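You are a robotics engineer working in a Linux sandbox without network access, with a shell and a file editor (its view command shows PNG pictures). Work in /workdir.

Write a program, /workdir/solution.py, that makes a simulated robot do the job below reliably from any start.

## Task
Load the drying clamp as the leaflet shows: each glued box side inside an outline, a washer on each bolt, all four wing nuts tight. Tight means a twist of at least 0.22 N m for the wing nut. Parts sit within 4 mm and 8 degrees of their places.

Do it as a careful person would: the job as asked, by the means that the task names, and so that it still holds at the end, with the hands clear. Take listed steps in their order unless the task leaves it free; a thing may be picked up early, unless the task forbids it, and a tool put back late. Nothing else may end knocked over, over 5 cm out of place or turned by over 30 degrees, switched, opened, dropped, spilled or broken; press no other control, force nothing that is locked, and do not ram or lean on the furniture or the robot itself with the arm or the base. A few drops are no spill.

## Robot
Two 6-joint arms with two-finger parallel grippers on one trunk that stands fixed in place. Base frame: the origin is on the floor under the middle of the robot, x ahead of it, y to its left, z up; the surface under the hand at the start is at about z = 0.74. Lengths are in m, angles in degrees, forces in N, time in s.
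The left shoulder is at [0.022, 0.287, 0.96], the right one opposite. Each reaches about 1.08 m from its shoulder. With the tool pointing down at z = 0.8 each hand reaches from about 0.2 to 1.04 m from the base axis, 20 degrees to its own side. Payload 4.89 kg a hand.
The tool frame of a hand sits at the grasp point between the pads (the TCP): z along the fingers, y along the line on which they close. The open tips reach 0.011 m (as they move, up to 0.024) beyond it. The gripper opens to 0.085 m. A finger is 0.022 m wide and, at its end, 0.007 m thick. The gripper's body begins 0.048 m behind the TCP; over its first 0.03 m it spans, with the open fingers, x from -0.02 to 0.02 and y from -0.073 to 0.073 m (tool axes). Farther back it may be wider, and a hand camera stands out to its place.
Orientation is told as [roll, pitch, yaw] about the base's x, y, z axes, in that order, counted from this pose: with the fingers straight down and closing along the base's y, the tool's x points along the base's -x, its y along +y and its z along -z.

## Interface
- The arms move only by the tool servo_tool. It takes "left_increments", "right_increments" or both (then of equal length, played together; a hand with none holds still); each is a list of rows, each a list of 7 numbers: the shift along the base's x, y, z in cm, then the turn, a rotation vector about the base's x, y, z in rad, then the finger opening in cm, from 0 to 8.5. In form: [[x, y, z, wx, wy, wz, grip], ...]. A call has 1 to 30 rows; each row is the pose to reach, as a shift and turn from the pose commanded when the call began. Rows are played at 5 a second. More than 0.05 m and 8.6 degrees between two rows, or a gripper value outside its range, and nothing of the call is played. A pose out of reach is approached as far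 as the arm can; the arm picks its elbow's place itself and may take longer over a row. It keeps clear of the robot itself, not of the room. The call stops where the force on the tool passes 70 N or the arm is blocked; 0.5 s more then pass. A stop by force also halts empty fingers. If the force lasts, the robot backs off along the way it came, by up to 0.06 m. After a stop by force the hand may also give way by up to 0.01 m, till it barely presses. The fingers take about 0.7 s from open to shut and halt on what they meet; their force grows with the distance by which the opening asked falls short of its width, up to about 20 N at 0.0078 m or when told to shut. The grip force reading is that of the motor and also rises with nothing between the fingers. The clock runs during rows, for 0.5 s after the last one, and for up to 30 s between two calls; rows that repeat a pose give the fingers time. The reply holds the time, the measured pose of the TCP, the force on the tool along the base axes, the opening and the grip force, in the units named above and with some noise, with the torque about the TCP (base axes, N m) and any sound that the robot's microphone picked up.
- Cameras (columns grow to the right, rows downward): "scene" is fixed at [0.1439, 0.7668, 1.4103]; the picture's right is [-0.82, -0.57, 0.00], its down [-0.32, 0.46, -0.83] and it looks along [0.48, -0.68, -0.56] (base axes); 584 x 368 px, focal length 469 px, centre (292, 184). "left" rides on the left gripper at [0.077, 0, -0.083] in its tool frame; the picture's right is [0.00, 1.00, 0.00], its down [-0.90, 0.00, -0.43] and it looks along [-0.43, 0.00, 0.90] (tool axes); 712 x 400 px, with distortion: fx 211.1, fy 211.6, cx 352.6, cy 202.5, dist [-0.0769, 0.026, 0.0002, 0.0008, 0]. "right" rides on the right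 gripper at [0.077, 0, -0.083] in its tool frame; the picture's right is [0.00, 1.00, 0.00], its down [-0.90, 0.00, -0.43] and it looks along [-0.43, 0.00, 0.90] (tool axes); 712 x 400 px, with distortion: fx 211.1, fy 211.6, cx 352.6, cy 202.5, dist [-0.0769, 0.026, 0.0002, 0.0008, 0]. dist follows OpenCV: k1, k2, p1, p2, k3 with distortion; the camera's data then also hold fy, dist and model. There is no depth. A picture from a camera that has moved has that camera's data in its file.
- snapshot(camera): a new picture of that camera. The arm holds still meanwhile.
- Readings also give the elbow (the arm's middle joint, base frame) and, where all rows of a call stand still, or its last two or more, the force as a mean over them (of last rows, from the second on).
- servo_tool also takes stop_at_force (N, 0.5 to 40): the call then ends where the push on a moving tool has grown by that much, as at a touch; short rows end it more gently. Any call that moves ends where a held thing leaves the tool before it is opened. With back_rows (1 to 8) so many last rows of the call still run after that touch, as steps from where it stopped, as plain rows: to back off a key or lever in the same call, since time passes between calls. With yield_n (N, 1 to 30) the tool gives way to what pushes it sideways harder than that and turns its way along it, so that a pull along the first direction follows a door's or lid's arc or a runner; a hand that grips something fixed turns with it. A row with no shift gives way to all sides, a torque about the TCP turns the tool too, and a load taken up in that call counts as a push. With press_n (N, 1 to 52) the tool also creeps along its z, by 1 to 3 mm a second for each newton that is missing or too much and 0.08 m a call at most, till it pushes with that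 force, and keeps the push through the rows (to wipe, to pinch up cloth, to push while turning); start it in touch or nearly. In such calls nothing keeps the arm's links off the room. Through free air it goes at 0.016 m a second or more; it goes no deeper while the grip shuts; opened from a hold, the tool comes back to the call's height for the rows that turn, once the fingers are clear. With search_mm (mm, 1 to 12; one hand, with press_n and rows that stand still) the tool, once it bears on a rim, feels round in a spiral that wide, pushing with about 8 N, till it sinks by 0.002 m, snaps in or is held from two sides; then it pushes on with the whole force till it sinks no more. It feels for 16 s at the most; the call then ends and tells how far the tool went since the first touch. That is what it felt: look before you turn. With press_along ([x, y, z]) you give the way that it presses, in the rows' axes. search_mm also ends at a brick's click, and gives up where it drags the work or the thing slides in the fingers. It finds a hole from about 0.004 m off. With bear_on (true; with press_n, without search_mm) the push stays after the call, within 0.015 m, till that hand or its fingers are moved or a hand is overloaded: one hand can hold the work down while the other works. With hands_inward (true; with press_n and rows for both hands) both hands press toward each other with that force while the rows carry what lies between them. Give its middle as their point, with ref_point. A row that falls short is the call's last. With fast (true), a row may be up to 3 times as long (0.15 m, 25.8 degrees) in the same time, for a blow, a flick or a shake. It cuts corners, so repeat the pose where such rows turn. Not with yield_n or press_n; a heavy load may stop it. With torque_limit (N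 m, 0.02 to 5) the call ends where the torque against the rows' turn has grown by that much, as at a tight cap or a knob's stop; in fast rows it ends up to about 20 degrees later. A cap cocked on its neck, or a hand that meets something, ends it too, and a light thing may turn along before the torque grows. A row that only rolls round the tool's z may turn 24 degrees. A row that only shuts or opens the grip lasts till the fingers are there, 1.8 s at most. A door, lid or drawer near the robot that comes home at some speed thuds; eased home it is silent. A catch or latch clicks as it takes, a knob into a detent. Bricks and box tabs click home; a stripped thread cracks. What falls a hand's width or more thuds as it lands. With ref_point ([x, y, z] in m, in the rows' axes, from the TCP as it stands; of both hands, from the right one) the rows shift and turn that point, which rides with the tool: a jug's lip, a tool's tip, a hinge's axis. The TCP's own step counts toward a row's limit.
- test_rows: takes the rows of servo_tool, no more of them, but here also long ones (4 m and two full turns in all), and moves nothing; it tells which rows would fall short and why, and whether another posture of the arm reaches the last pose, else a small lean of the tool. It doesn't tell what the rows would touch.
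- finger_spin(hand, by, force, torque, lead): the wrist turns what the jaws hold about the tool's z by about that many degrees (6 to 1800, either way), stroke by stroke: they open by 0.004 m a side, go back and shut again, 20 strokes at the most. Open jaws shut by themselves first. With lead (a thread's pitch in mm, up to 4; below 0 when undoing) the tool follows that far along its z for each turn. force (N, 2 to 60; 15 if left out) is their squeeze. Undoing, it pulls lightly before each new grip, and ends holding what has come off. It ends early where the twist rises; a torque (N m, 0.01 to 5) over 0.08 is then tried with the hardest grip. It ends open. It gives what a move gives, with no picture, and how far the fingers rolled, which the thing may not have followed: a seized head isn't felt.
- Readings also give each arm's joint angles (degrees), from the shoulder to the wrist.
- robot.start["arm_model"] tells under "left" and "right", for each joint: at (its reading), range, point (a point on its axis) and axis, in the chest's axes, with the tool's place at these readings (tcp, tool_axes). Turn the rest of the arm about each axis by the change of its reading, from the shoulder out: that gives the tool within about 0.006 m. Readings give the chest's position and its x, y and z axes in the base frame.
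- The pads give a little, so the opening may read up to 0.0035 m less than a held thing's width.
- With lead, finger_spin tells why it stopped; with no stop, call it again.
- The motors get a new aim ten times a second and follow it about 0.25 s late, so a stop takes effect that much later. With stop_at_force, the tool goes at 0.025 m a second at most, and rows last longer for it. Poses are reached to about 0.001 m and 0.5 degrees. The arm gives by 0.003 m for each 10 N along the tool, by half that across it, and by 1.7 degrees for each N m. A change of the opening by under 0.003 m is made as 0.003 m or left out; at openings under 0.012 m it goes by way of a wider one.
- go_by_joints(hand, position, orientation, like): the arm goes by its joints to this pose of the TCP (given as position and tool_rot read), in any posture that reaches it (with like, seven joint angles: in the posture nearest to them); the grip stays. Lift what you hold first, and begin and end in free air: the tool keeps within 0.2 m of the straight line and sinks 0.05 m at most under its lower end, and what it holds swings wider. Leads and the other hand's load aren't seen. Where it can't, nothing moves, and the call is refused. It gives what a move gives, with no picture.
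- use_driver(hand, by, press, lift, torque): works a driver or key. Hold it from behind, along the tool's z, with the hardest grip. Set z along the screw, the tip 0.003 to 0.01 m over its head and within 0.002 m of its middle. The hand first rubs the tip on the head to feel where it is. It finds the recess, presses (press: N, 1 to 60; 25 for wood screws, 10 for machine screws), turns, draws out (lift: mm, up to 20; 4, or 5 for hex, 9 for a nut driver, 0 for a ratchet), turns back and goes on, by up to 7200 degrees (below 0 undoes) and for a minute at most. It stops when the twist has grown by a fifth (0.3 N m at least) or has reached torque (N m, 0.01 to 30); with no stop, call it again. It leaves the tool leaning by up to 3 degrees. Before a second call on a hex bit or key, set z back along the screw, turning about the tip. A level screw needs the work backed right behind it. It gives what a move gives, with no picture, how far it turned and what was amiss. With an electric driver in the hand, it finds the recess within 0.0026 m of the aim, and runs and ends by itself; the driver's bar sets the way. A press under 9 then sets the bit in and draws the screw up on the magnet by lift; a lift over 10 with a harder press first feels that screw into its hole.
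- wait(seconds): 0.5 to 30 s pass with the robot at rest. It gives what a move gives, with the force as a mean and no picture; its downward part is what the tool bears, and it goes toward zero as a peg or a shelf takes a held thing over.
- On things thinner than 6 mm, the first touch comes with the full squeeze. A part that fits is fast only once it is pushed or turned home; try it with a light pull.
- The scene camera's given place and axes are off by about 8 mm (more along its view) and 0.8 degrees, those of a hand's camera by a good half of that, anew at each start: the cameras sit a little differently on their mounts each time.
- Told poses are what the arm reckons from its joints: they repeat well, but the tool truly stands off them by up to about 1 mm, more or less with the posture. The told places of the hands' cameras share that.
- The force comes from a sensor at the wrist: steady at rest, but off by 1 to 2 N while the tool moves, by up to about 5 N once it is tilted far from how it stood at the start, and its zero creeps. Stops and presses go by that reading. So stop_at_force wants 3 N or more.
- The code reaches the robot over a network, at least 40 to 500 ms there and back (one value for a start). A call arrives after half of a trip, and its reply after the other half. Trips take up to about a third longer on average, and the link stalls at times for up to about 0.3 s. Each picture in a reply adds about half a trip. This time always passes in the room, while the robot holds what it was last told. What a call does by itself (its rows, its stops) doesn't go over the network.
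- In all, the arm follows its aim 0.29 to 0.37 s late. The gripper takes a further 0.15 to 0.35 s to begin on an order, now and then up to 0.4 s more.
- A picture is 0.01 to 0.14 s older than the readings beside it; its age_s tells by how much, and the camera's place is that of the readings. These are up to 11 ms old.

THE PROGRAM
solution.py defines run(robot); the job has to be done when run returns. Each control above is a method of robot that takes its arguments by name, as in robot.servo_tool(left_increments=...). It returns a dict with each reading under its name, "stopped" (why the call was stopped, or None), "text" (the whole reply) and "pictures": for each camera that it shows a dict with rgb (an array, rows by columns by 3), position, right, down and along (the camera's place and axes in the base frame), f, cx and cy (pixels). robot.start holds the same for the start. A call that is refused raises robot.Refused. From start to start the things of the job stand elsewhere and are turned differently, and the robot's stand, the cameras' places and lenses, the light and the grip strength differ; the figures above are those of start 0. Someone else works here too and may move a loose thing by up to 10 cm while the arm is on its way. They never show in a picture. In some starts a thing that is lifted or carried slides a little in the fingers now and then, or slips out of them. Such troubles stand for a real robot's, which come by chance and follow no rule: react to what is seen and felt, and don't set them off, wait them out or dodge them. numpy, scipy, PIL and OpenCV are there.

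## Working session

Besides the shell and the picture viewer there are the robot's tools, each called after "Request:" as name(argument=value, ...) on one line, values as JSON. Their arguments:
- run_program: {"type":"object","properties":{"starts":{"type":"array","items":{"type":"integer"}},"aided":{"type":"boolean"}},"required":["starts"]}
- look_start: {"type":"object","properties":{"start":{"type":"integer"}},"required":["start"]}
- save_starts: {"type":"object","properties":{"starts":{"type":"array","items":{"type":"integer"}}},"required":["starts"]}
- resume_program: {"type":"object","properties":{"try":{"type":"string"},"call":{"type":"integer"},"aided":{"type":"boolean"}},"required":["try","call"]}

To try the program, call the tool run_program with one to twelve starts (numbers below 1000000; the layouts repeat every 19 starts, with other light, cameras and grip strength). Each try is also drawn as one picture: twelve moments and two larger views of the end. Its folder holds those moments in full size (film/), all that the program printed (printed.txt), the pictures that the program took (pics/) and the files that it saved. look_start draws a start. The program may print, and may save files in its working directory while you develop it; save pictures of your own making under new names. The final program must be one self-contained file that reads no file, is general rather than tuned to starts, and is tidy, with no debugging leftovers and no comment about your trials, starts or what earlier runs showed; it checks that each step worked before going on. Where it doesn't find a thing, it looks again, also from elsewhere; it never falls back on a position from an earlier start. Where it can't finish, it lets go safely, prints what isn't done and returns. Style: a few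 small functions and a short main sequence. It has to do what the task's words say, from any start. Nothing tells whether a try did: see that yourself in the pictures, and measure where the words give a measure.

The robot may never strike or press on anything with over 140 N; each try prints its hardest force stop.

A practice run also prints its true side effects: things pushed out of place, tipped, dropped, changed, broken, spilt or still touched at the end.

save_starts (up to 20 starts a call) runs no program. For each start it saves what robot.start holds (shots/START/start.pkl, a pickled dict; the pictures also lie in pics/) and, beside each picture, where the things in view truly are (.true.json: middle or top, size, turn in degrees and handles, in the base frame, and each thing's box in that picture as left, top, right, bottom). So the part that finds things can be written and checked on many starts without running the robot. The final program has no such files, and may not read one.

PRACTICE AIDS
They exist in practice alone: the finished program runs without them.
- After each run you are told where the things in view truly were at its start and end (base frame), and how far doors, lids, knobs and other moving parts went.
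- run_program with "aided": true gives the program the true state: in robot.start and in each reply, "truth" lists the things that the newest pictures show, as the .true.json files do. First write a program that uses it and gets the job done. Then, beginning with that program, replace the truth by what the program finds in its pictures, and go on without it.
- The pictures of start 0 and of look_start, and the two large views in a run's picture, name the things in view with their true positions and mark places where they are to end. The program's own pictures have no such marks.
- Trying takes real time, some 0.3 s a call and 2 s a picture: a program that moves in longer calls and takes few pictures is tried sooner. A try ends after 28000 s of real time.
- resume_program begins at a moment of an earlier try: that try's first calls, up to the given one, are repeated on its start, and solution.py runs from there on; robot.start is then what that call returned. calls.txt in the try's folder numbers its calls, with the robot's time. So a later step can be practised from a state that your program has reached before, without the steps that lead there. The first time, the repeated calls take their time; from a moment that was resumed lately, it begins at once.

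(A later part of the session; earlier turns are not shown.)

```bash
cd /workdir/dev; cat p9_nuts.py pa_main.py
```

```text
# ---------------------------------------------------------------- wing nuts

LEAD = 0.00125  # of the thread, for each turn
CAUGHT = BOLT_LENGTH - 0.0032  # a nut's height over the base as it catches the thread
SEAT = 3 * (SIDE_HEIGHT + CAUL_HEIGHT) + BATTEN_HEIGHT + WASHER_HEIGHT  # and when it is home
SNUG, STILL_TIGHT, TIGHT = 0.12, 0.30, 0.35  # N m
WING_GRIP = 0.013 + tip_reach(NUT.width)  # the TCP's height over a nut's underside while it is turned
PAST_WINGS = 0.052  # an opening at which the fingers clear the wings
STANDING_SPOTS = list(product((0.20, 0.12, 0.28, 0.04), (-0.26, -0.22, -0.30)))  # outward and ahead from the clamp


def resting_pitches(held):
    """The tool's pitches at which the held nut would come to stand, or else to lie flat; with the room each needs."""
    axis = (held.pose @ LAID_DOWN if held.kind is LYING_NUT else held.pose)[:3, 2]
    pitches = np.arange(-30, 71, 2) * DEG
    tilts = np.arccos([(turn(y=pitch) @ DOWN)[2, :3] @ axis for pitch in pitches])
    return [(pitches[k], room) for goal, most, room in ((0, 30 * DEG, 0.001), (np.pi / 2, 8 * DEG, -0.003))
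            for k in np.argsort(abs(tilts - goal)) if abs(tilts[k] - goal) < most]


def standing_pose(job, arm, held, taker):
    """A tool pose that sets the held nut on the bare table in the taker's reach, or None."""
    obstacles = job.obstacles(arm)
    spots = [arm.clamp[:3, 3] + [x, y * arm.outward, -BASE_HEIGHT] for y, x in STANDING_SPOTS]
    spots = [spot for spot in spots if taker.reaches(level(*spot[:2], TRANSIT) @ DOWN)
             and min(part.kind.shape.gap(carry(np.linalg.inv(part.pose), spot)) for part in obstacles) > 0.045]
    for (pitch, room), spot in product(resting_pitches(held), spots[:4]):
        tool = level(*spot, 75 * DEG * arm.outward) @ turn(y=pitch) @ DOWN
        points = carry(tool @ held.pose, held.kind.shape.points)
        tool = shift(*spot - [*points.mean(0)[:2], points[:, 2].min()]) @ tool
        if clearance(tool, PAST_WINGS, obstacles) > room:
            return tool
    return None


def stand_nut(job, taker):
    """Stands a nut where the taker can have it: a lying one is taken by its wing tips and turned upright."""
    arm = fetch(job, ANY_NUT, lambda arm, held: standing_pose(job, arm, held, taker) is not None)
    if arm is None:
        shove(job, ANY_NUT)
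        raise Mishap("no wing nut was found that can be picked up")
    measure_hold(arm)
    tool = standing_pose(job, arm, arm.held, taker)
    if tool is None:
        raise Mishap("the wing nut can't be stood up as it is held")
    spot = Part(arm.held.kind, tool @ arm.held.pose).middle()
    set_down(arm, tool)
    note('stood', (arm.pose[2, 3] - tool[2, 3]) * 1e3, slant(tool) / DEG, slant(arm.pose @ arm.held.pose @ (LAID_DOWN if arm.held.kind is LYING_NUT else np.eye(4))) / DEG, arm.force)
    let_go(arm, 0.016)
    arm.opening = 0.085
    views = [arm.look_at(spot, yaw * arm.outward, TRANSIT) for yaw in (np.pi / 2, 0)]
    job.loose += detect(ANY_NUT, views, spot[:2] - 0.05, spot[:2] + 0.05, [job.table(arm)])[:1]
    note('stands', [(p.kind is NUT, p.pose[:3, 3].round(3).tolist(), round(float(p.support), 2)) for p in job.loose[-1:]], spot)


def approach_to(job, bolt):
    """A bolt's seat, the arm that reaches it with the least lean of its tool, and that lean; in the base's frame."""
    seat = shift(*BOLTS[bolt], SEAT)
    for angle, arm in product(np.arange(0, 6, 0.5) * DEG, job.arms):
        pan = arm.posture(arm.clamp @ seat @ DOWN).pan - heading(arm.clamp)
        lean = turn(angle * np.sin(pan), -angle * np.cos(pan))
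        highest = arm.clamp @ shift(*BOLTS[bolt], BOLT_LENGTH + HOVER) @ lean @ shift(z=WING_GRIP) @ DOWN
        if arm.posture(highest).stretch < 0.81:
            return seat, arm, lean
    raise Failed("a bolt is out of reach")


def nut_on_bolt(job, arm, seat):
    """Looks at a bolt from two sides; returns the nut on it, posed in the base's frame, or None."""
    job.take_turn(arm).opening = 0.085
    pan = arm.posture(arm.clamp @ seat @ DOWN).pan
    views = [arm.look_at((arm.clamp @ seat)[:3, 3], pan + yaw * DEG, TRANSIT) for yaw in (-40, 50)]
    if clamp_has_moved(job, arm, views[-1], 0.0035):
        raise Mishap("the clamp has been moved")
    spread = [0.0015, 0.0015, 0.003, 0.005, 0.005, 0.15]
    fits = [fit_shape(NUT_SHAPE, arm.clamp @ seat @ level(0, 0, 0.003, yaw * DEG), views, spread) for yaw in range(0, 180, 20)]
    fit = max(fits, key=lambda fit: fit.support)
    pose = np.linalg.inv(arm.clamp) @ fit.pose
    note('on bolt?', [round(float(f.support), 2) for f in fits], (pose - seat)[:3, 3] * 1e3, heading(pose) / DEG)
    return Part(NUT, level(*pose[:3, 3], heading(pose))) if fit.support > 0.34 else None


def turn_nut(arm, nut, angles, give=(0, 0), **options):
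    """Pinches the wings and turns them clockwise, following the thread; returns whether the twist ended that."""
    before, roll = arm.pose, arm.posture(arm.pose).roll
    arm.opening = 0.0
    poses = [shift(*give) @ arm.aim @ level(0, 0, angle * LEAD / (2 * np.pi), angle) for angle in angles]
    stopped = arm.play(poses, **options)
    turned = roll - arm.posture(arm.pose).roll
    aside = arm.clamp[:3, :3].T @ (arm.pose - before)[:3, 3]  # giving way, the tool ends mirrored about the bolt
    nut.pose = shift(*aside[:2] / 2, -turned * LEAD / (2 * np.pi)) @ nut.pose @ turn(z=-turned)
    if options: note('stroke', bool(stopped), round(turned / DEG), arm.width * 1e3, (nut.pose[:3, 3] * 1e3).round(1), arm.force, arm.torque[2])
    if arm.width < NUT.width / 2:
        raise Mishap("the fingers lost a wing nut on its bolt")
    if stopped and "torque" not in stopped:
        raise Mishap(f"a wing nut's turn was stopped: {stopped}")
    return stopped is not None


def stroke(arm, nut, step, **options):
    """Turns a nut as far as the wrist goes, giving way sideways; returns whether the twist ended that."""
    angle = min(arm.posture(arm.pose).roll + np.pi / 2, 27 * step)
    return turn_nut(arm, nut, np.linspace(0, angle, int(np.ceil(angle / step)) + 1), yield_n=2, **options)


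def catch_thread(arm, place):
    """Feels the held nut onto its bolt and turns it till it withstands a pull; returns it, posed in the base's frame."""
    tips = arm.clamp[2, 3] + BOLT_LENGTH
    for _ in range(3):
        arm.settle(tool_for(arm, place, tips + HOVER))
        arm.feel(tool_for(arm, place, tips - 0.004), step=0.002)
        note('touch', ((arm.pose @ arm.held.pose)[2, 3] - tips) * 1e3, arm.force)
        arm.play([arm.aim] * 2, press_n=5, search_mm=4)
        pose = np.linalg.inv(arm.clamp) @ arm.pose @ arm.held.pose
        note('searched', (arm.pose @ arm.held.pose - place)[:2, 3] * 1e3, (pose[2, 3] - BOLT_LENGTH) * 1e3, arm.force)
        nut = Part(NUT, level(*pose[:2, 3], CAUGHT, heading(pose)))
        stroke(arm, nut, 12 * DEG, press_n=4, torque_limit=2 * SNUG)
        if arm.feel(shift(z=0.008) @ arm.aim, 8, 0.002):
            arm.held = None
            return nut
    raise Mishap("the wing nut doesn't catch its thread")


def start_nut(job, arm, seat, lean):
    """Brings a nut to a bolt and starts it on the thread; returns it, posed in the base's frame."""
    places = [seat @ lean @ turn(z=yaw * DEG) for yaw in range(0, 360, 30)]

    def upright(arm, held):
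        return slant(held.pose) < DEG and choose_place(job, arm, held, places) is not None

    for _ in range(4):
        if fetch(job, (NUT,), upright, [arm]):
            place = hover(job, arm, places)
            return catch_thread(arm, place @ turn(z=np.pi / 2 - arm.posture(arm.pose).roll))
        stand_nut(job, arm)
    raise Mishap("no wing nut stays upright")


def wing_grip(arm, nut, lean):
    """The tool's pose at the wings of a nut on its bolt, the wrist wound back for a stroke."""
    tools = [arm.clamp @ shift(*nut.pose[:3, 3]) @ lean @ level(0, 0, WING_GRIP, heading(nut.pose) + yaw) @ DOWN
             for yaw in (np.pi / 2, -np.pi / 2)]
    return min(tools, key=lambda tool: abs(wrap(arm.posture(tool).roll - 35 * DEG)))


def straddle(job, arm, nut, lean):
    """Brings the open fingers round the wings of a nut on its bolt: from afar, or back from the last stroke."""
    tool, arm.opening = wing_grip(arm, nut, lean), PAST_WINGS
    if np.linalg.norm((arm.pose - tool)[:3, 3]) > 0.015:
        job.take_turn(arm).travel(tool)
        if clamp_has_moved(job, arm, arm.look(), 0.0035):
            raise Mishap("the clamp has been moved")
        nut.pose[:2, 3] = np.sign(nut.pose[:2, 3]) * BOLTS[0]
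        if arm.feel(wing_grip(arm, nut, lean), 5):
            raise Mishap("the fingers met something beside a wing nut")
        return
    back = arm.posture(tool).roll - arm.posture(arm.aim).roll
    angles = np.linspace(back, 0, int(np.ceil(abs(back) / (22.6 * DEG))) + 1)
    arm.play([arm.aim] + [tool @ turn(z=angle) for angle in angles] + [tool])


def run_nut_down(job, bolt):
    """Runs a nut down a bolt to just short of its seat: pulled home alone, it would tip the stack."""
    seat, arm, lean = approach_to(job, bolt)
    nut = nut_on_bolt(job, arm, seat) or start_nut(job, arm, seat, lean)
    job.wanted = None
    while nut.pose[2, 3] > SEAT + 0.0014:
        straddle(job, arm, nut, lean)
        if stroke(arm, nut, 22.6 * DEG, torque_limit=SNUG):
            break
    job.nuts[bolt] = nut
    let_go(arm, PAST_WINGS)


def make_snug(job, arm, nut, lean):
    for _ in range(8):
        straddle(job, arm, nut, lean)
        if stroke(arm, nut, 7 * DEG, torque_limit=SNUG):
            return
    raise Mishap("a wing nut turns on and on")


def make_tight(job, arm, nut, lean):
    """Turns the nut on in small steps, giving way sideways and reading the twist at rest; returns that twist."""
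    for grips_before in range(6):
        straddle(job, arm, nut, lean)
        arm.play([arm.aim] * 3)
        idle_force, idle_torque, step = arm.force, arm.torque, 2
        arm.grip(0.0)
        for steps_before in range(18):
            at_once = grips_before == 0 and steps_before < 3
            if not at_once:
                job.twists.clear()  # tightening one nut can ease the others
            turn_nut(arm, nut, [step * DEG] * 3, 0.00005 * (arm.force - idle_force)[:2])
            twist = (arm.torque - idle_torque)[2]
            note('twist', twist, step, idle_torque[2], arm.width * 1e3, arm.force - idle_force)
            if twist > (STILL_TIGHT if at_once else TIGHT):
                return twist
            if arm.width > NUT.width + 0.002:
                raise Mishap("a wing nut prises the fingers open")
            step = 2 if at_once else np.clip(50 * (STILL_TIGHT - twist), 2, 6)
    raise Mishap("a wing nut turns on and on")


def tighten(job, bolt, way):
    """Goes to a bolt's nut and tightens it in this way; returns what that way tells."""
    seat, arm, lean = approach_to(job, bolt)
    nut = job.nuts.pop(bolt, None) or nut_on_bolt(job, arm, seat)
    if nut is None:
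        raise Mishap("a wing nut is not seen on its bolt")
    note('tighten', bolt, way.__name__)
    outcome = way(job, arm, nut, lean)
    job.nuts[bolt] = nut
    let_go(arm, PAST_WINGS)
    return outcome


def check_seat(job, bolt):
    seat, arm, _ = approach_to(job, bolt)
    nut = nut_on_bolt(job, arm, seat)
    if nut is None or nut.pose[2, 3] > SEAT + 0.004:
        raise Mishap("a wing nut is not seen down on its washer")


# ---------------------------------------------------------------- the job

CROSSWISE = (0, 2, 1, 3)  # the bolts' numbers


def leaflet(clamp):
    """The parts in the leaflet's order, each with the poses in the base's frame at which it lies right."""
    far_first = sorted(BOLTS, key=lambda bolt: -carry(clamp, [*bolt, 0]) @ [1, 0.5, 0])
    steps, z = [], 0.0
    for kind in (SIDE, CAUL, SIDE, CAUL, SIDE, CAUL, BATTEN, WASHER):
        spots = {CAUL: [(0, 0)], WASHER: far_first}.get(kind, [(0.048, 0), (-0.048, 0)])
        yaws = np.arange(0, 360, 10 if kind is WASHER else 180) * DEG
        steps += [(kind, [level(*spot, z, yaw) for yaw in yaws]) for spot in spots]
        z += kind.shape.prisms[0].top[0, 2]
    return steps


def clear_hand(arm):
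    """Returns what the hand still holds to where it was taken, unless that is stuck, and gets the hand clear."""
    if arm.holds() and not arm.feel(shift(z=0.02) @ arm.aim, 9):
        set_down(arm, arm.taken_at)
    let_go(arm)


def attempt(job, step, *arguments):
    """Does a step; after a mishap it clears the hand, looks round and tries again."""
    for tries in range(12):
        try:
            if tries:
                clear_hand(job.busy)
                if job.wanted and (job.lacks(job.wanted) or tries > 1):
                    look_for_missing(job)
            return step(job, *arguments)
        except Mishap as mishap:
            print(f"Mishap: {mishap}.")
            reason = mishap
    raise Failed(reason)


def tighten_all(job):
    """Goes round the nuts till all four are tight together: tightening one can ease another."""
    for bolt in 7 * CROSSWISE:
        job.twists[bolt] = attempt(job, tighten, bolt, make_tight)
        if len(job.twists) == len(BOLTS):
            return
    raise Failed("the wing nuts don't stay tight")


def load_clamp(job):
    for step in (calibrate, survey):
        for arm in job.arms:
            attempt(job, step, arm)
    save(job)
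    rest(job)


def rest(job):
    for kind, places in leaflet(job.arms[0].clamp)[len(job.stack):]:
        attempt(job, load, kind, places)
        save(job)
    for bolt in CROSSWISE:
        if bolt in job.nuts: continue
        attempt(job, run_nut_down, bolt)
        save(job)
    for bolt in CROSSWISE:
        attempt(job, tighten, bolt, make_snug)
    save(job)
    tighten_all(job)
    save(job)
    for bolt in CROSSWISE:
        attempt(job, check_seat, bolt)


def run(robot):
    job = Job(robot)
    try:
        load_clamp(job)
        print("The clamp is loaded; its wing nuts bear", ", ".join(f"{twist:.2f}" for twist in job.twists.values()), "N m.")
    except Failed as failure:
        print(f"Not done, as {failure}: {len(job.stack)} of 15 parts are loaded, {len(job.nuts)} of 4 wing nuts are on,"
              " and these aren't known to be tight.")
    for arm in job.arms:
        for ending in (clear_hand, Arm.park):
            try:
                ending(arm)
            except Mishap as mishap:
                print(f"Mishap: {mishap}.")
```

```bash
cd /workdir/dev; cat p3_shapes.py p4_view.py p5_calib.py p6_find.py
```

```text
# ---------------------------------------------------------------- shapes

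STEP, DARK_LINE, BRIGHT_LINE = 0, 1, -1


def rectangle(half_x, half_y, x=0.0, y=0.0):
    return np.array([[1, 1], [-1, 1], [-1, -1], [1, -1]]) * [half_x, half_y] + [x, y]


def circle(radius, x=0.0, y=0.0):
    angles = np.arange(16) * np.pi / 8
    return 1.01 * radius * np.c_[np.cos(angles), np.sin(angles)] + [x, y]


def edge_samples(start, end, face_a, face_b, spacing, look=STEP, rounded=False):
    """Rows of: a point on the edge, its direction, the two faces' normals, its look, its roundness."""
    count = max(1, round(np.linalg.norm(end - start) / spacing))
    return [[*(start + (end - start) * (k + 0.5) / count), *unit(end - start), *face_a, *face_b, look, rounded]
            for k in range(count)]


class Prism:
    """A convex, anticlockwise outline drawn out from z = low to z = high, with lines or holes in its top face."""

    def __init__(self, outline, low, high, pose=np.eye(4), marks=()):
        outline = np.asarray(outline)
        sides = np.roll(outline, -1, 0) - outline
        normals = np.vstack([unit(np.c_[sides[:, 1], -sides[:, 0], 0 * sides[:, 0]]), [0, 0, 1], [0, 0, -1]])
        self.bottom, self.top = (carry(pose, np.c_[outline, np.full(len(outline), z)]) for z in (low, high))
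        self.marks = [(carry(pose, np.c_[mark, np.full(len(mark), high)]), look) for mark, look in marks]
        self.normals = normals @ pose[:3, :3].T
        self.offsets = (self.normals * np.vstack([self.top, self.top[0], self.bottom[0]])).sum(1)

    def moved(self, pose):
        prism = copy(self)
        prism.bottom, prism.top = carry(pose, self.bottom), carry(pose, self.top)
        prism.marks = [(carry(pose, corners), look) for corners, look in self.marks]
        prism.normals = self.normals @ pose[:3, :3].T
        prism.offsets = self.offsets + prism.normals @ pose[:3, 3]
        return prism

    def edges(self, spacing):
        rows, (*walls, up, down) = [], self.normals
        for k, wall in enumerate(walls):
            after = (k + 1) % len(walls)
            rows += edge_samples(self.top[k], self.top[after], wall, up, spacing)
            rows += edge_samples(self.bottom[k], self.bottom[after], wall, down, spacing)
            rows += edge_samples(self.bottom[k], self.top[k], wall, walls[k - 1], spacing,
                                 rounded=wall @ walls[k - 1] > 0.9)
        for corners, look in self.marks:
            for start, end in zip(corners, np.roll(corners, -1, 0)):
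                rows += edge_samples(start, end, up, up, spacing, look)
        return rows

    def gap(self, points):
        """About how far points lie outside; below zero inside."""
        return (points @ self.normals.T - self.offsets).max(-1)

    def hides(self, eye, points, margin):
        """Which of the points the prism, grown by the margin, hides from the eye."""
        rate = (points - eye) @ self.normals.T + 1e-12
        crossing = (self.offsets + margin - self.normals @ eye) / rate
        enter = np.where(rate < 0, crossing, 0).max(1)
        return enter < np.minimum(np.where(rate > 0, crossing, 1).min(1), 1)


class Shape:
    """A rigid thing made of prisms, with samples along its edges; a pale one's edges may be lost in glare."""

    def __init__(self, prisms, spacing, pale=False):
        self.prisms, self.pale = prisms, pale
        self.samples = np.array([row for prism in prisms for row in prism.edges(spacing)])
        self.points = self.samples[:, :3]
        self.hull = np.vstack([self.points] + [corners for prism in prisms for corners in (prism.bottom, prism.top)])

    def gap(self, points):
        return np.min([prism.gap(points) for prism in self.prisms], 0)

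    def hides(self, eye, points, margin):
        return np.any([prism.hides(eye, points, margin) for prism in self.prisms], 0)

    def seen_from(self, eye):
        """The edge samples that an eye sees, both in the shape's own frame."""
        rays = unit(eye - self.points)
        a, b = ((rays * self.samples[:, k:k + 3]).sum(1) > 0 for k in (6, 9))
        samples = self.samples[np.where(self.samples[:, 13] > 0, a ^ b, a | b)]
        return samples[~self.hides(eye, samples[:, :3], -0.0003)]


@lru_cache(None)
def gripper_shape(millimetres):
    """The gripper with its camera at an opening, in the tool's frame."""
    half, tip = millimetres / 2000, tip_reach(millimetres / 1000)
    sideways = turn(*np.full(3, 2 * np.pi / 3 / np.sqrt(3)))  # outlines in y and z, drawn out along x
    outlines = [
        ([(half, tip - 0.04), (half + 0.0075, tip - 0.04), (half + 0.0075, tip), (half, tip)], 0.011),
        ([(half + 0.004, tip - 0.05), (half + 0.017, tip - 0.05), (half + 0.013, tip - 0.022),
          (half + 0.004, tip - 0.015)], 0.011),
        ([(0.006, -0.085), (0.055 + half / 2.5, -0.085), (0.056 + half / 2.5, -0.055), (half + 0.030, tip - 0.046),
          (half + 0.002, tip - 0.037)], 0.020)]
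    prisms = [Prism(outline, -width, width, turn(z=angle) @ sideways)
              for outline, width in outlines for angle in (0, np.pi)]
    body, camera = Prism(circle(0.04), -0.30, -0.062), Prism(rectangle(0.03, 0.016, 0.07), -0.13, -0.072)
    back_box = Prism([(-0.034, -0.077), (-0.051, -0.077), (-0.058, -0.097), (-0.058, -0.13), (-0.034, -0.13)],
                     -0.017, 0.017, turn(x=np.pi / 2))
    return Shape(prisms + [body, back_box, camera], 0.01)


BASE_HEIGHT, BOLT_LENGTH = 0.014, 0.084
SIDE_HEIGHT, CAUL_HEIGHT, BATTEN_HEIGHT, WASHER_HEIGHT = 0.012, 0.006, 0.018, 0.002
BOLTS = rectangle(0.048, 0.051)
OUTLINES = [rectangle(0.026, 0.037, x) for x in (0.048, -0.048)]
WING = np.array([(6.7, 1.7), (16.2, 7.2), (19.4, 14.1), (18.0, 20.7), (12.0, 20.8), (5.4, 9.2)]) / 1000
LAID_DOWN = shift(0, 0.0141, 0.0075) @ turn(z=-np.pi / 2) @ turn(y=np.pi / 2)  # a nut's frame in a lying nut's
NUT_TILTS = (0, 27 * DEG)  # a lying nut rests flat or on its wing tips
WING_TIPS = [(0.0194, 0, 0.0075), (-0.0194, 0, 0.0075)]  # of a lying nut


def nut_shape(pose):
    wings = [Prism(WING, -0.0018, 0.0018, pose @ turn(z=angle) @ turn(x=np.pi / 2)) for angle in (np.pi / 2, -np.pi / 2)]
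    return Shape([Prism(circle(0.0077), 0, 0.010, pose, [(circle(0.004), STEP)])] + wings, 0.002)


# The base's frame lies in its top face. Every other frame lies in the underside, x the way that the fingers close.
BASE_SHAPE = Shape([Prism(rectangle(0.0897, 0.0697), -BASE_HEIGHT, 0, marks=[(line, BRIGHT_LINE) for line in OUTLINES])]
                   + [Prism(circle(0.0039, *bolt), 0, BOLT_LENGTH) for bolt in BOLTS], 0.007)
LEAFLET_SHAPE = Shape([Prism(rectangle(0.15, 0.235, 0.15), -0.03, 0, turn(y=-60 * DEG))], 0.015)
BOARD_SHAPE = Shape([Prism(rectangle(0.160, 0.140), 0, 0.006)], 0.015)
SIDE_SHAPE = Shape([Prism(rectangle(0.024, 0.035), 0, SIDE_HEIGHT)], 0.004)
CAUL_SHAPE = Shape([Prism(rectangle(0.078, 0.064), 0, CAUL_HEIGHT, marks=[(line, DARK_LINE) for line in OUTLINES]
                          + [(circle(0.0047, *bolt), STEP) for bolt in BOLTS]),
                    Prism(rectangle(0.006, 0.030), CAUL_HEIGHT, 0.016)], 0.006, pale=True)
BATTEN_SHAPE = Shape([Prism(rectangle(0.013, 0.066), 0, BATTEN_HEIGHT,
                            marks=[(circle(0.0047, 0, y), STEP) for y in (0.051, -0.051)])], 0.005)
WASHER_SHAPE = Shape([Prism(circle(0.012), 0, WASHER_HEIGHT, marks=[(circle(0.0042), STEP)])], 0.002)
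RAIL_SHAPE = Shape([Prism(rectangle(0.004, 0.022), -0.008, 0)], 0.002)
NUT_SHAPE, LYING_NUT_SHAPE = nut_shape(np.eye(4)), nut_shape(LAID_DOWN)


# ---------------------------------------------------------------- fitting shapes to pictures

class View:
    """A hand camera's picture, with the hand's pose and opening when it was taken."""

    def __init__(self, picture, mount, tool, opening, held):
        axes = np.column_stack([picture["right"], picture["down"], picture["along"]])
        self.told = shift(*picture["position"])
        self.told[:3, :3] = Rotation.from_matrix(axes).as_matrix()
        self.camera, self.tool = self.told @ mount, tool
        self.screens = [(held.kind.shape, tool @ held.pose)] if held else []
        self.gripper = gripper_shape(round(1000 * min(opening, 0.085)))
        self.focal = np.array([picture["f"], picture.get("fy", picture["f"])])
        self.centre = np.array([picture["cx"], picture["cy"]])
        self.lens = picture.get("dist", np.zeros(5))
        self.rgb = np.asarray(picture["rgb"], np.float32)
        self.tones = self.rgb @ np.float32([[1 / 3, 1.5, 0.6], [1 / 3, -1.5, 0.6], [1 / 3, 0, -1.2]])

    def project(self, points, camera=None):
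        local = carry(np.linalg.inv(self.camera if camera is None else camera), points)
        x, y = np.moveaxis(local[..., :2] / np.maximum(local[..., 2:], 1e-3), -1, 0)
        k1, k2, p1, p2, k3 = self.lens
        square = x * x + y * y
        radial = 1 + square * (k1 + square * (k2 + square * k3))
        return np.stack([x * radial + 2 * p1 * x * y + p2 * (square + 2 * x * x),
                         y * radial + 2 * p2 * x * y + p1 * (square + 2 * y * y)], -1) * self.focal + self.centre

    def shows(self, points):
        """Which points are in the picture, not behind the fingers or what they hold."""
        pixels = self.project(points)
        inside = np.all((pixels > 4) & (pixels < np.array(self.rgb.shape[1::-1]) - 5), -1)
        inside &= unit(points - self.camera[:3, 3]) @ self.camera[:3, 2] > 0.45
        to_tool = np.linalg.inv(self.tool)
        eye, local = carry(to_tool, self.camera[:3, 3]), carry(to_tool, points[inside])
        inside[inside] = ~np.any([prism.hides(eye, local, 0.0008) for prism in self.gripper.prisms[:-1]], 0)
        for shape, pose in self.screens:
            to_shape = np.linalg.inv(pose)
            inside &= ~shape.hides(carry(to_shape, self.camera[:3, 3]), carry(to_shape, points), 0.001)
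        return inside

    def colour(self, points):
        """The median colour at those of the points that show, or None."""
        pixels = self.project(points[self.shows(points)]).round().astype(int)
        return np.median(self.rgb[pixels[:, 1], pixels[:, 0]], 0) if len(pixels) else None


class Probe:
    """How strongly a picture shows each edge of a shape, at offsets across the edge's expected place."""

    def __init__(self, view, shape, pose, reach):
        samples = shape.seen_from(carry(np.linalg.inv(pose), view.camera[:3, 3]))
        self.expected = len(samples)
        samples = samples[view.shows(carry(pose, samples[:, :3]))]
        self.view, self.points, look = view, samples[:, :3], samples[:, 12:13]
        self.pixels = view.project(carry(pose, self.points))
        along = unit(view.project(carry(pose, self.points + 1e-4 * samples[:, 3:6])) - self.pixels)
        self.across = along[:, ::-1] * [1, -1]
        self.slopes = np.stack([self.offsets(pose @ nudge(step)) / 1e-4 for step in 1e-4 * np.eye(6)], 1)

        self.reach, steps = reach, np.arange(-reach - 3, reach + 3.1, 0.5)
        grid = (self.pixels[:, None, None] + steps[:, None, None] * self.across[:, None, None]
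                + np.array([-1.2, 0, 1.2])[:, None] * along[:, None, None])
        profile = np.stack([map_coordinates(view.tones[..., k], [grid[..., 1], grid[..., 0]], order=1, mode="nearest")
                            for k in range(3)], -1).mean(2)
        step = np.linalg.norm(gaussian_filter1d(profile, 1.5, axis=1, order=1), axis=2) * 2
        line = np.maximum(look * gaussian_filter1d(profile[..., 0], 2.0, axis=1, order=2), 0) * 8
        self.contrast = np.where(look == STEP, step, line)[:, 6:-6]
        brightness = gaussian_filter1d(profile[..., 0], 4, axis=1)[:, 6:-6]
        self.glare = shape.pale & (brightness[:, 2 * reach] > 242)
        self.strength = self.contrast ** 2 / (self.contrast ** 2 + (3 + 0.04 * brightness) ** 2)
        self.strength *= (self.contrast / (maximum_filter1d(self.contrast, 7, axis=1) + 1e-6)) ** 2

    def offsets(self, pose, camera=None):
        return ((self.view.project(carry(pose, self.points), camera) - self.pixels) * self.across).sum(1)

    def peaks(self):
        """Each edge's offset in pixels, and how far it can be trusted."""
        rows, last = np.arange(len(self.points)), self.contrast.shape[1] - 1
        best = (self.contrast * np.exp(-np.linspace(-0.8, 0.8, last + 1) ** 2)).argmax(1).clip(1, last - 1)
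        before, at, after = (self.contrast[rows, best + k] for k in (-1, 0, 1))
        fraction = 0.5 * (before - after) / np.minimum(before - 2 * at + after, -1e-6)
        return (best + fraction.clip(-1.5, 1.5)) / 2 - self.reach, self.strength[rows, best] * (abs(fraction) < 1.5)


@dataclass
class Fit:
    pose: np.ndarray
    support: float  # the share of the edges in view that the pictures bear out
    in_view: float  # the share of the shape's edges that are in view
    latest: float  # the support in the last picture alone


def departure(guess, pose):
    local = np.linalg.inv(guess) @ pose
    return np.r_[local[:3, 3], Rotation.from_matrix(local[:3, :3]).as_rotvec()]


def search_pose(probes, pose, spread):
    """The pose near this one under which the probed edges are strongest, by ever closer random tries."""
    random = np.random.default_rng(0)
    slopes = np.vstack([probe.slopes for probe in probes])
    strength, reach = np.vstack([probe.strength for probe in probes]), probes[0].reach
    rows, tries = np.arange(len(slopes)), random.normal(size=(1500, 6)) * spread
    for blur in (3.0, 2.2, 1.5, 1.0, 0.7):
        columns = (2 * (tries @ slopes.T + reach)).round().astype(int).clip(0, 4 * reach)
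        score = gaussian_filter1d(strength, blur, axis=1)[rows, columns].mean(1)
        best = tries[np.argsort(0.003 * ((tries / spread) ** 2).sum(1) - score)[:40]]
        pairs = random.integers(40, size=(3, 600))
        tries = np.vstack([best, best[pairs[0] // 2] + 0.6 * (best[pairs[1]] - best[pairs[2]])])
    return pose @ nudge(best[0])


def fit_shape(shape, guess, views, spread):
    """Fits a shape's pose to pictures; spread tells how far off the guess may be, in the shape's axes."""
    pose, spread = guess, np.asarray(spread)
    for reach in (14, 2, 2, 2):
        probes = [Probe(view, shape, pose, reach) for view in views]
        if sum(len(probe.points) for probe in probes) < 12:
            return Fit(guess, 0.0, 0.0, 0.0)
        if reach > 2:
            pose = search_pose(probes, pose, spread)
            continue
        offsets, trust = np.hstack([probe.peaks() for probe in probes])
        slopes, change = np.vstack([probe.slopes for probe in probes]), np.zeros(6)
        for _ in range(5):
            weights = 2 * trust / (1 + ((offsets - slopes @ change) / 0.5) ** 2)
            change = np.linalg.solve(slopes.T * weights @ slopes + np.diag(spread ** -2.0),
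                                     slopes.T @ (weights * offsets) - departure(guess, pose) / spread ** 2)
        pose = pose @ nudge(change)
    support = trust * np.exp(-(offsets - slopes @ change) ** 2 / 1.5)
    counts = np.where(np.hstack([probe.glare for probe in probes]), np.maximum(support, 0.3), 1)
    last = slice(len(support) - len(probes[-1].points), None)
    return Fit(pose, support.sum() / counts.sum(), len(support) / sum(probe.expected for probe in probes),
               support[last].sum() / max(1, counts[last].sum()))


def fit_mount(views, guesses, top):
    """The camera's true place on its mount and the base's pose, from pictures of the base and its felt top."""
    base = level(*np.median([guess[:2, 3] for guess in guesses], 0), top, heading(guesses[0]))
    guesses = [guess @ turn(z=np.pi * (guess[:3, 0] @ base[:3, 0] < 0)) for guess in guesses]
    probes = [Probe(view, BASE_SHAPE, guess, 2) for view, guess in zip(views, guesses)]
    peaks = [probe.peaks() for probe in probes]

    def misfit(x):
        pose, mount = base @ nudge(x[6:]), nudge(x[:6])
        return np.hstack([(probe.offsets(pose, probe.view.told @ mount) - offsets) * np.sqrt(trust)
                          for probe, (offsets, trust) in zip(probes, peaks)])

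    x = np.zeros(12)
    for scale in (10, 1, 0.5, 0.3, 0.3, 0.3):
        weights = 1 / np.sqrt(1 + (misfit(x) / scale) ** 2)
        x = least_squares(lambda x: np.r_[weights * misfit(x), x[8] / 1e-5, x[9:11] / 0.001], x, x_scale=1e-3).x
    return nudge(x[:6]), base @ nudge(x[6:])


# ---------------------------------------------------------------- finding parts

class Plan:
    """Pictures laid out on level planes, as maps of how strong the edges of each of eight directions are."""

    def __init__(self, views, corner, far_corner, cell, taken):
        self.views, self.cell, self.layers = views, cell, {}
        self.border = int(0.22 / cell)
        self.grid = np.stack(np.meshgrid(*(np.arange(a, b, cell) for a, b in zip(corner, far_corner)), [TABLE + 0.015],
                                         indexing="ij"), -1)[:, :, 0]
        self.free = np.all([np.ones(self.grid.shape[:2])] + [~part.covers(self.grid, 0.004) for part in taken], 0)
        self.weights = []
        for view in views:
            rays = view.camera[:3, 3] - self.grid[::4, ::4]
            shown = view.shows(self.grid[::4, ::4].reshape(-1, 3)).reshape(rays.shape[:2])
            weight = cv2.erode(np.uint8(shown), np.ones((3, 3))) * (rays[..., 2] / (rays ** 2).sum(-1)) ** 2
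            self.weights.append(cv2.resize(np.float32(weight), self.grid.shape[1::-1]))

    def layer(self, z):
        z = round(z / 0.003)
        if z not in self.layers:
            total = 0
            for view, weight in zip(self.views, self.weights):
                pixels = np.float32(view.project(np.dstack([self.grid[..., :2], np.full(weight.shape, 0.003 * z)])))
                total = total + weight * edge_maps(cv2.remap(view.tones, pixels, None, cv2.INTER_LINEAR))
            self.layers[z] = np.pad(total * self.free / (sum(self.weights) + 1), [(0, 0)] + 2 * [(self.border, self.border)])
        return self.layers[z]

    def match(self, shape, rest, yaws, count):
        """The places where the shape's upper edges fit best, resting so and turned by one of the yaws."""
        samples = shape.seen_from(carry(np.linalg.inv(rest), rest[:3, 3] + [0, 0, 0.5]))
        rows, columns = self.grid.shape[:2]
        scores = np.zeros((len(yaws), rows, columns), np.float32)
        for score, yaw in zip(scores, yaws):
            pose = turn(z=yaw) @ rest
            points, ways = carry(pose, samples[:, :3]), samples[:, 3:6] @ pose[:3, :3].T
            directions = (np.arctan2(ways[:, 1], ways[:, 0]) / np.pi * 8).round().astype(int) % 8
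            for direction in set(directions):
                total, group = np.zeros_like(score), points[directions == direction]
                for (i, j), z in zip((group[:, :2] / self.cell).round().astype(int) + self.border, group[:, 2]):
                    total += self.layer(z)[direction, i:i + rows, j:j + columns]
                score += np.sqrt(np.maximum(total, 0) * len(group))
        best = scores.max(0) / len(samples)
        likely = (best > 0.2) & self.free
        if np.ptp(shape.points, axis=0).max() < 0.05:  # unlike a straight rim, a small part has edges of all directions
            edges = self.layer(points[:, 2].mean())[:, self.border:-self.border, self.border:-self.border]
            best *= np.min([cv2.GaussianBlur(np.maximum(map_, 0), None, 0.008 / self.cell) for map_ in edges], 0) ** 0.3
        i, j = np.nonzero((best == cv2.dilate(best, np.ones((11, 11)))) & likely)
        peaks = sorted(zip(best[i, j], i, j), reverse=True)[:count]
        return [(score, level(*self.grid[i, j, :2], 0, yaws[scores[:, i, j].argmax()]) @ rest) for score, i, j in peaks]


def edge_maps(tones):
    """For eight directions, how clearly a sharp edge runs that way at or beside each pixel."""
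    fine, coarse = (cv2.GaussianBlur(tones, None, blur) for blur in (0.7, 2.5))
    dx, dy, wide_dx, wide_dy = (cv2.Sobel(image, -1, *order) / 8 for image in (fine, coarse) for order in ((0, 1), (1, 0)))
    sharp = np.maximum(1 - np.sqrt((wide_dx ** 2 + wide_dy ** 2).sum(2) / ((dx ** 2 + dy ** 2).sum(2) + 1e-3)), 0) ** 2
    xx, xy, yy = (cv2.GaussianBlur((a * b).sum(2) * sharp, None, 0.7) for a, b in ((dx, dx), (dx, dy), (dy, dy)))
    floor = xx + yy + (1.0 + 0.012 * coarse[..., 0]) ** 2
    maps = []
    for angle in np.arange(8) * np.pi / 4:
        agreement = np.maximum((yy - xx) * np.float32(np.cos(angle)) - xy * np.float32(2 * np.sin(angle)), 0) / floor
        maps.append(agreement ** 2)
    maps = np.array(maps)
    return maps - 0.5 * np.roll(maps, 4, 0)


@dataclass(eq=False)
class Kind:
    """A kind of thing: how it is told in pictures, and how it is held."""
    name: str
    shape: Shape
    support: float = 0.0  # the least support with which a fit counts as found
    yaws: int = 1  # how many yaws in a half turn the search tries
    cell: float = 0.002  # the grain of the search
    width: float = 0.0  # between the pads
    tips: float = 0.0  # the finger tips' height above the underside
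    shifts: tuple = (0,)  # millimetres by which the grip may lie off the middle
    pitches: tuple = (0, 6, -6, 12, -12, 18, -18, 25, -25)
    rolls: tuple = (0, 3, -3, 6, -6)
    brown: bool = False
    sink: float = 0.0  # how much deeper the finger tips feel their way, where there is little to hold

    def rests(self, floor, tilts):
        """The poses in which it may rest on a surface or, with tilts, lean from it against something."""
        if tilts:
            leans = [turn(z=way) @ turn(x=tilt * DEG) @ turn(z=-way) for tilt in tilts for way in np.arange(8) * np.pi / 4]
            return [shift(z=floor - carry(lean, self.shape.hull)[:, 2].min()) @ lean for lean in leans]
        if self is WASHER:
            return [shift(z=floor + 0.008), shift(z=floor)]
        if self is LYING_NUT:
            return [level(0, 0, floor - drop, yaw) @ turn(x=tilt)
                    for yaw in (0, np.pi) for tilt, drop in zip(NUT_TILTS, (0, 0.003))]
        return [shift(z=floor + (BASE_HEIGHT if self.name == BASE.name else 0))]

    def spread(self):
        """How far a searched pose may be off."""
        return np.array([0.002, 0.002, 0.002, *{NUT: [0.08] * 3, LYING_NUT: [0.12] * 3, WASHER: [0.03, 0.03, 1e-4],
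                                                BOARD: [0.002, 0.002, 0.02]}.get(self, [0.06, 0.06, 0.04])])


BASE = Kind("clamp base", BASE_SHAPE, 0.38, 60, 0.002)
LEAFLET = Kind("leaflet", LEAFLET_SHAPE)
BOARD = Kind("board", BOARD_SHAPE, 0.42, 90, 0.003)
CAUL = Kind("caul", CAUL_SHAPE, 0.5, 60, 0.002, 0.012, 0.008, (0, 10, -10), sink=0.003)
SIDE = Kind("box side", SIDE_SHAPE, 0.55, 24, 0.0016, 0.048, 0.002, (0, 10, -10, 20, -20), brown=True)
BATTEN = Kind("batten", BATTEN_SHAPE, 0.58, 60, 0.0016, 0.026, 0.004, (0, 12, -12, 24, -24),
              rolls=(0, 3, -3, 6, -6, 10, -10, 14, -14), brown=True)
WASHER = Kind("washer", WASHER_SHAPE, 0.52, 1, 0.0012, 0.024, -0.001, rolls=(0,), sink=0.002)
NUT = Kind("wing nut", NUT_SHAPE, 0.42, 12, 0.0012, 0.004, 0.0105, pitches=(0, 14, -14, 26, -26))
LYING_NUT = Kind("wing nut", LYING_NUT_SHAPE, 0.42, 12, 0.0012, 0.0388, 0.003, (0, 3, -3, 6, -6),
                 (0, 5, -5, 14, -14, 20, -20, 27, -27, 35, -35))


@dataclass(eq=False)
class Part:
    kind: Kind
    pose: np.ndarray
    support: float = 1.0

    def middle(self):
        return carry(self.pose, self.kind.shape.points.mean(0))

    def top(self):
        return self.pose[2, 3] + self.kind.shape.prisms[0].top[0, 2]

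    def covers(self, points, margin=0.0):
        """Whether points lie over or under the part."""
        local = (points - self.middle())[..., :2] @ self.pose[:2, :2]
        return np.all(abs(local) < np.ptp(self.kind.shape.points[:, :2], axis=0) / 2 + margin, -1)


def looks_right(part, views):
    """Card and wood have to be brown: a printed outline has their shape, but not their colour."""
    if not part.kind.brown:
        return True
    top = part.kind.shape.prisms[0].top
    colours = [view.colour(carry(part.pose, 0.4 * top + 0.6 * top.mean(0))) for view in views]
    colours = [colour[0] / (colour[2] + 1) for colour in colours if colour is not None]
    return bool(colours) and np.median(colours) > 1.5


def guesses(plan, kind, rests):
    """The likeliest poses of a kind of part, up to three at each spot."""
    yaws = np.arange(kind.yaws) * np.pi / kind.yaws
    matches = [match for rest in rests for match in plan.match(kind.shape, rest, yaws, 20)]
    parts = []
    for _, pose in sorted(matches, key=lambda match: -match[0]):
        guess = Part(kind, pose)
        near = sum(np.linalg.norm(guess.middle() - part.middle()) < 0.015 for part in parts)
        if near < 3 and looks_right(guess, plan.views):
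            parts.append(guess)
    return parts[:30]


def settled(part, views):
    """A lying nut's tilt is hard to see: it is fitted again as resting flat, and as resting on its wing tips."""
    if part.kind is not LYING_NUT:
        return part
    shape = part.kind.shape
    rests = [level(*part.middle(), heading(part.pose)) @ turn(x=tilt) @ shift(*-shape.points.mean(0)) for tilt in NUT_TILTS]
    fits = [fit_shape(shape, rest, views, [0.002, 0.002, 0.002, 0.02, 0.02, 0.12]) for rest in rests]
    return max([part] + [Part(part.kind, fit.pose, fit.support) for fit in fits], key=lambda part: part.support)


def detect(kinds, views, low, high, floors, taken=(), tilts=()):
    """The parts of these kinds that the pictures show between two corners, the clearest first."""
    plan, fits, found = Plan(views, low, high, kinds[0].cell, taken), [], []
    for kind in kinds:
        for guess in guesses(plan, kind, [rest for floor in floors for rest in kind.rests(floor, tilts)]):
            fit = fit_shape(kind.shape, guess.pose, views, kind.spread())
            if fit.support > kind.support and fit.in_view > 0.6 / len(views):
                fits.append(Part(kind, fit.pose, fit.support))
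    for part in sorted(fits, key=lambda part: -part.support):
        if not any(other.covers(part.middle(), 0.008) for other in found):
            found.append(settled(part, views))
    return found
```

```bash
cd /workdir/dev; cat rec.py eP.py eC.py st.py; ls /workdir/runs | tail -5; cat drops.sh
```

```text
import pickle as _pk, sys
_log = []
_tag = ['']
_look = Arm.look
def _rec(self):
    r = self.robot.snapshot(camera=self.side)
    pic = r['pictures'][self.side]
    d = {k: v for k, v in pic.items() if k != 'rgb'}
    d['png'] = cv2.imencode('.png', np.ascontiguousarray(pic['rgb']))[1]
    with open('views.pkl', 'ab') as f:
        _pk.dump(dict(pic=d, side=self.side, mount=self.mount, tool=self.pose, width=self.width, tag=_tag[0] or sys._getframe(1).f_code.co_name + '<' + sys._getframe(2).f_code.co_name, truth=r.get('truth'), clamp=self.clamp, held=(self.held.kind.name, self.held.kind is LYING_NUT, self.held.pose) if self.held else None), f)
    _log.append(1)
    v = View(pic, self.mount, self.pose, self.width, self.held); v.n = len(_log) - 1
    return v
Arm.look = _rec
def show(a, tag):
    e = Rotation.from_matrix((a.pose @ DOWN)[:3, :3]).as_euler('xyz', degrees=True)
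    print(tag, a.pose[:3, 3].round(4), e.round(1), 'w', a.width, 'f', a.force, 't', a.torque)
def tool(x, y, z, yaw=0, pitch=0): return level(x, y, z, yaw*DEG) @ turn(y=pitch*DEG) @ DOWN
def six(d): return np.round(np.asarray(d)*np.r_[[1e3]*3, [1/DEG]*3], 1).tolist()
_print = print
def print(*a, quiet=False, name='log.txt'):
    with open(name, 'a') as f: _print(*a, file=f)
    if not quiet: _print(*[str(x)[:70] for x in a])
def note(*a, name='log.txt'): print('#%d' % len(_log), *[np.round(x, 3).tolist() if isinstance(x, (float, np.ndarray)) else x for x in a], quiet=True, name=name)
def trace(*a): note(*a, name='trace.txt')
_calls = [0]
_init = Job.__init__
class _Counted:
    def __init__(self, robot): self._r = robot
    def __getattr__(self, k):
        v = getattr(self._r, k)
        if k in ('servo_tool', 'snapshot', 'wait', 'finger_spin', 'test_rows', 'go_by_joints'):
            def f(*a, **kw):
                _calls[0] += 1
                r = v(*a, **kw)
                if r.get('stopped') and 'as much as was asked' not in r['stopped'] and 'torque grew' not in r['stopped']: print('   [call %d stopped: %s]' % (_calls[0], r['stopped'][:110]), quiet=True)
                snd = [l for l in r.get('text', '').split('\n') if 'sound' in l.lower()]
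                if snd: print('   [call %d %s]' % (_calls[0], snd), quiet=True)
                return r
            return f
        return v
def _init2(self, robot): _init(self, _Counted(robot))
Job.__init__ = _init2
_KINDS = dict(LEAFLET=LEAFLET, BASE=BASE, BOARD=BOARD, CAUL=CAUL, SIDE=SIDE, BATTEN=BATTEN, WASHER=WASHER, NUT=NUT, LYING_NUT=LYING_NUT)
def _enc(p): return [k for k, v in _KINDS.items() if v is p.kind][0], p.pose.tolist(), float(p.support)
def save(job):
    print('--- saved at call', _calls[0], 'stack', len(job.stack), len(job.nuts), quiet=True)
    with open('state_%d.py' % _calls[0], 'w') as f:
        f.write('\nSTATE = ' + repr(dict(arms=[(a.mount.tolist(), a.clamp.tolist(), min(9., float(a.wall))) for a in job.arms], boards=[_enc(p) for p in [job.leaflet] + job.boards], loose=[_enc(p) for p in job.loose], stack=[_enc(p) for p in job.stack], nuts={k: _enc(p) for k, p in job.nuts.items()}, calls=_calls[0])) + '\n')
def restore(robot):
    job = Job(robot)
    for a, (m, c, w) in zip(job.arms, STATE['arms']): a.mount, a.clamp, a.wall = np.array(m), np.array(c), w
    for k in ('boards', 'loose', 'stack'): setattr(job, k, [Part(_KINDS[n], np.array(p), s) for n, p, s in STATE[k]])
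    job.leaflet = job.boards.pop(0)
    _calls[0] = STATE['calls']
    job.nuts = {k: Part(_KINDS[n], np.array(p), s) for k, (n, p, s) in STATE.get('nuts', {}).items()}
    job.busy = job.arms[0]
    return job

_run = run
def run(robot):
    import traceback
    try: _run(robot)
    except Exception:
        print(traceback.format_exc(), quiet=True); _print('CRASH', traceback.format_exc()[-300:])

def profile(job):
    for bolt in CROSSWISE:
        seat, arm, lean = approach_to(job, bolt)
        nut = nut_on_bolt(job, arm, seat)
        note('tracked', (job.nuts[bolt].pose[:3, 3] * 1e3).round(1), heading(job.nuts[bolt].pose) / DEG % 180, 'seen', heading(nut.pose) / DEG % 180)
        nut = Part(NUT, level(*job.nuts[bolt].pose[:3, 3], heading(nut.pose)))
        straddle(job, arm, nut, lean)
        t0 = arm.torque[2]
        arm.grip(0.0)
        r0, rows = arm.posture(arm.pose).roll, [(0, round(arm.torque[2] - t0, 2))]
        base = arm.aim.copy()
        for k in range(1, 4):
            arm.play([base @ turn(z=1.5 * k * DEG)] * 2)
            rows.append((round((r0 - arm.posture(arm.pose).roll) / DEG, 1), round(arm.torque[2] - t0, 2)))
            if abs(arm.torque[2] - t0) > 0.36: break
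        note('profile', bolt, [(float(a), float(b)) for a, b in rows], arm.width)
        let_go(arm, PAST_WINGS)
_load_clamp = load_clamp
def load_clamp(job):
    _load_clamp(job)
    note('all done; profile follows')
    profile(job)

# dev: practise the recovery by letting parts go near the clamp
_hover = hover
_plan = {}
def hover(job, arm, places):
    if not _plan:
        rng = np.random.default_rng(int(abs(arm.clamp[0, 3]) * 1e7))
        _plan.update(rng=rng, at={int(rng.choice([0, 1, 3, 4, 6, 7])), int(rng.choice([2, 5, 8])), int(rng.choice([9, 10])), int(rng.choice([11, 12, 13, 14])), 15})
    n = len(job.stack)
    if n in _plan['at']:
        _plan['at'].discard(n)
        place = choose_place(job, arm, arm.held, places, -0.003)
        over = arm.raised(tool_for(arm, place, arm.clamp[2, 3] + BOLT_LENGTH + HOVER))
        d = _plan['rng'].uniform(0.02, 0.15)
        way = unit((arm.aim - over)[:3, 3] * [1, 1, 0])
        arm.move(shift(*d * way) @ over)
        note('DROP', arm.held.kind.name, n, d)
        arm.opening = min(0.085, arm.width + 0.012)
        arm.held = None
        arm.go(over)
        arm.grip(0.0)
        raise Mishap('dropped')
    return _hover(job, arm, places)

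def rest(job):
    for kind, places in leaflet(job.arms[0].clamp)[len(job.stack):]:
        attempt(job, load, kind, places)
        save(job)
    def first(job):
        seat, arm, lean = approach_to(job, 0)
        nut = nut_on_bolt(job, arm, seat) or start_nut(job, arm, seat, lean)
        let_go(arm, PAST_WINGS)
    attempt(job, first)
    save(job)
    note('loose', [(p.kind.name, p.pose[:3, 3].round(3).tolist()) for p in job.loose])
_attempt = attempt
def attempt(job, step, *arguments):
    for tries in range(6):
        try:
            if tries:
                clear_hand(job.busy)
                if job.wanted and (job.lacks(job.wanted) or tries > 1):
                    look_for_missing(job)
            return step(job, *arguments)
        except Mishap as mishap:
            print(f"Mishap: {mishap}.", quiet=True)
            reason = mishap
    raise Failed(reason)
from off import *
import core
K = dict(LEAFLET=LEAFLET, BASE=BASE, BOARD=BOARD, CAUL=CAUL, SIDE=SIDE, BATTEN=BATTEN, WASHER=WASHER, NUT=NUT, LYING_NUT=LYING_NUT)
core.note = core.trace = lambda *a, **k: None
core.six = lambda d: np.round(np.asarray(d)*np.r_[[1e3]*3, [1/DEG]*3], 1).tolist()
class Fake:
    start = {s + k: v for s, y in (('left', .42), ('right', -.42)) for k, v in dict(_tool_rot=[0, 0, 0], _position=[.4, y, 1.], _width=.085, _ft_force=[0]*3, _ft_torque=[0]*3).items()}
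def states(run): return sorted(int(f.split('_')[-1][:-3]) for f in glob.glob(f'/workdir/runs/{run}/state_*.py'))
def state(run, call=None):
    call = call or states(run)[-1]
    d = {}; exec(open(f'/workdir/runs/{run}/state_{call}.py').read(), d); S = d['STATE']
    job = Job(Fake)
    for a, (m, c, w) in zip(job.arms, S['arms']): a.mount, a.clamp, a.wall = np.array(m), np.array(c), w
    for k in ('boards', 'loose', 'stack'): setattr(job, k, [Part(K[n], np.array(p), s) for n, p, s in S[k]])
    job.leaflet = job.boards.pop(0)
    job.nuts = {k: Part(K[n], np.array(p), s) for k, (n, p, s) in S.get('nuts', {}).items()}
    return job
022_start26
022_start28
022_start29
022_start30
022_start33
#!/bin/bash
# usage: drops.sh RUN [n]: the log from the last DROP on
f=/workdir/runs/$1/log.txt; n=$(grep -n DROP $f | tail -1 | cut -d: -f1)
tail -n +$n $f | grep -v "clamp 0\|Mishap: dropped\|left the tool" | sed 's/np.float64//g; s/Mishap: //' | cut -c1-125 | head -${2:-22}
```

```bash
cd /workdir/runs; ls | sed 's/_start.*//' | sort | uniq -c | tail -8; for f in 01[6-9]_*/log.txt 02[01]_*/log.txt; do awk -v f=$f '/ plan /{k=$4" "$5} /left the tool/{print f, k}' $f; done | sed 's/\[.*//; s,/log.txt,,' 
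```

```text
      4 015
      3 016
      1 017
      1 018
     12 019
     12 020
     12 021
     10 022
019_start40 caul 
019_start40 caul 
019_start43 caul 
019_start43 caul 
019_start43 caul 
019_start43 caul 
019_start43 caul 
019_start43 caul 
019_start46 caul 
019_start46 caul 
020_start53 caul 
020_start53 caul 
020_start58 wing nut
020_start58 wing nut
020_start58 wing nut
020_start58 wing nut
020_start59 wing nut
020_start59 wing nut
020_start59 wing nut
020_start60 box side
020_start60 box side
021_start61 box side
021_start61 wing nut
021_start64 batten 
021_start64 batten 
021_start67 caul 
021_start67 caul 
021_start67 caul 
021_start67 caul 
021_start69 box side
021_start69 box side
021_start77 wing nut
021_start77 wing nut
021_start78 wing nut
021_start78 wing nut
021_start79 caul 
021_start79 caul 
```

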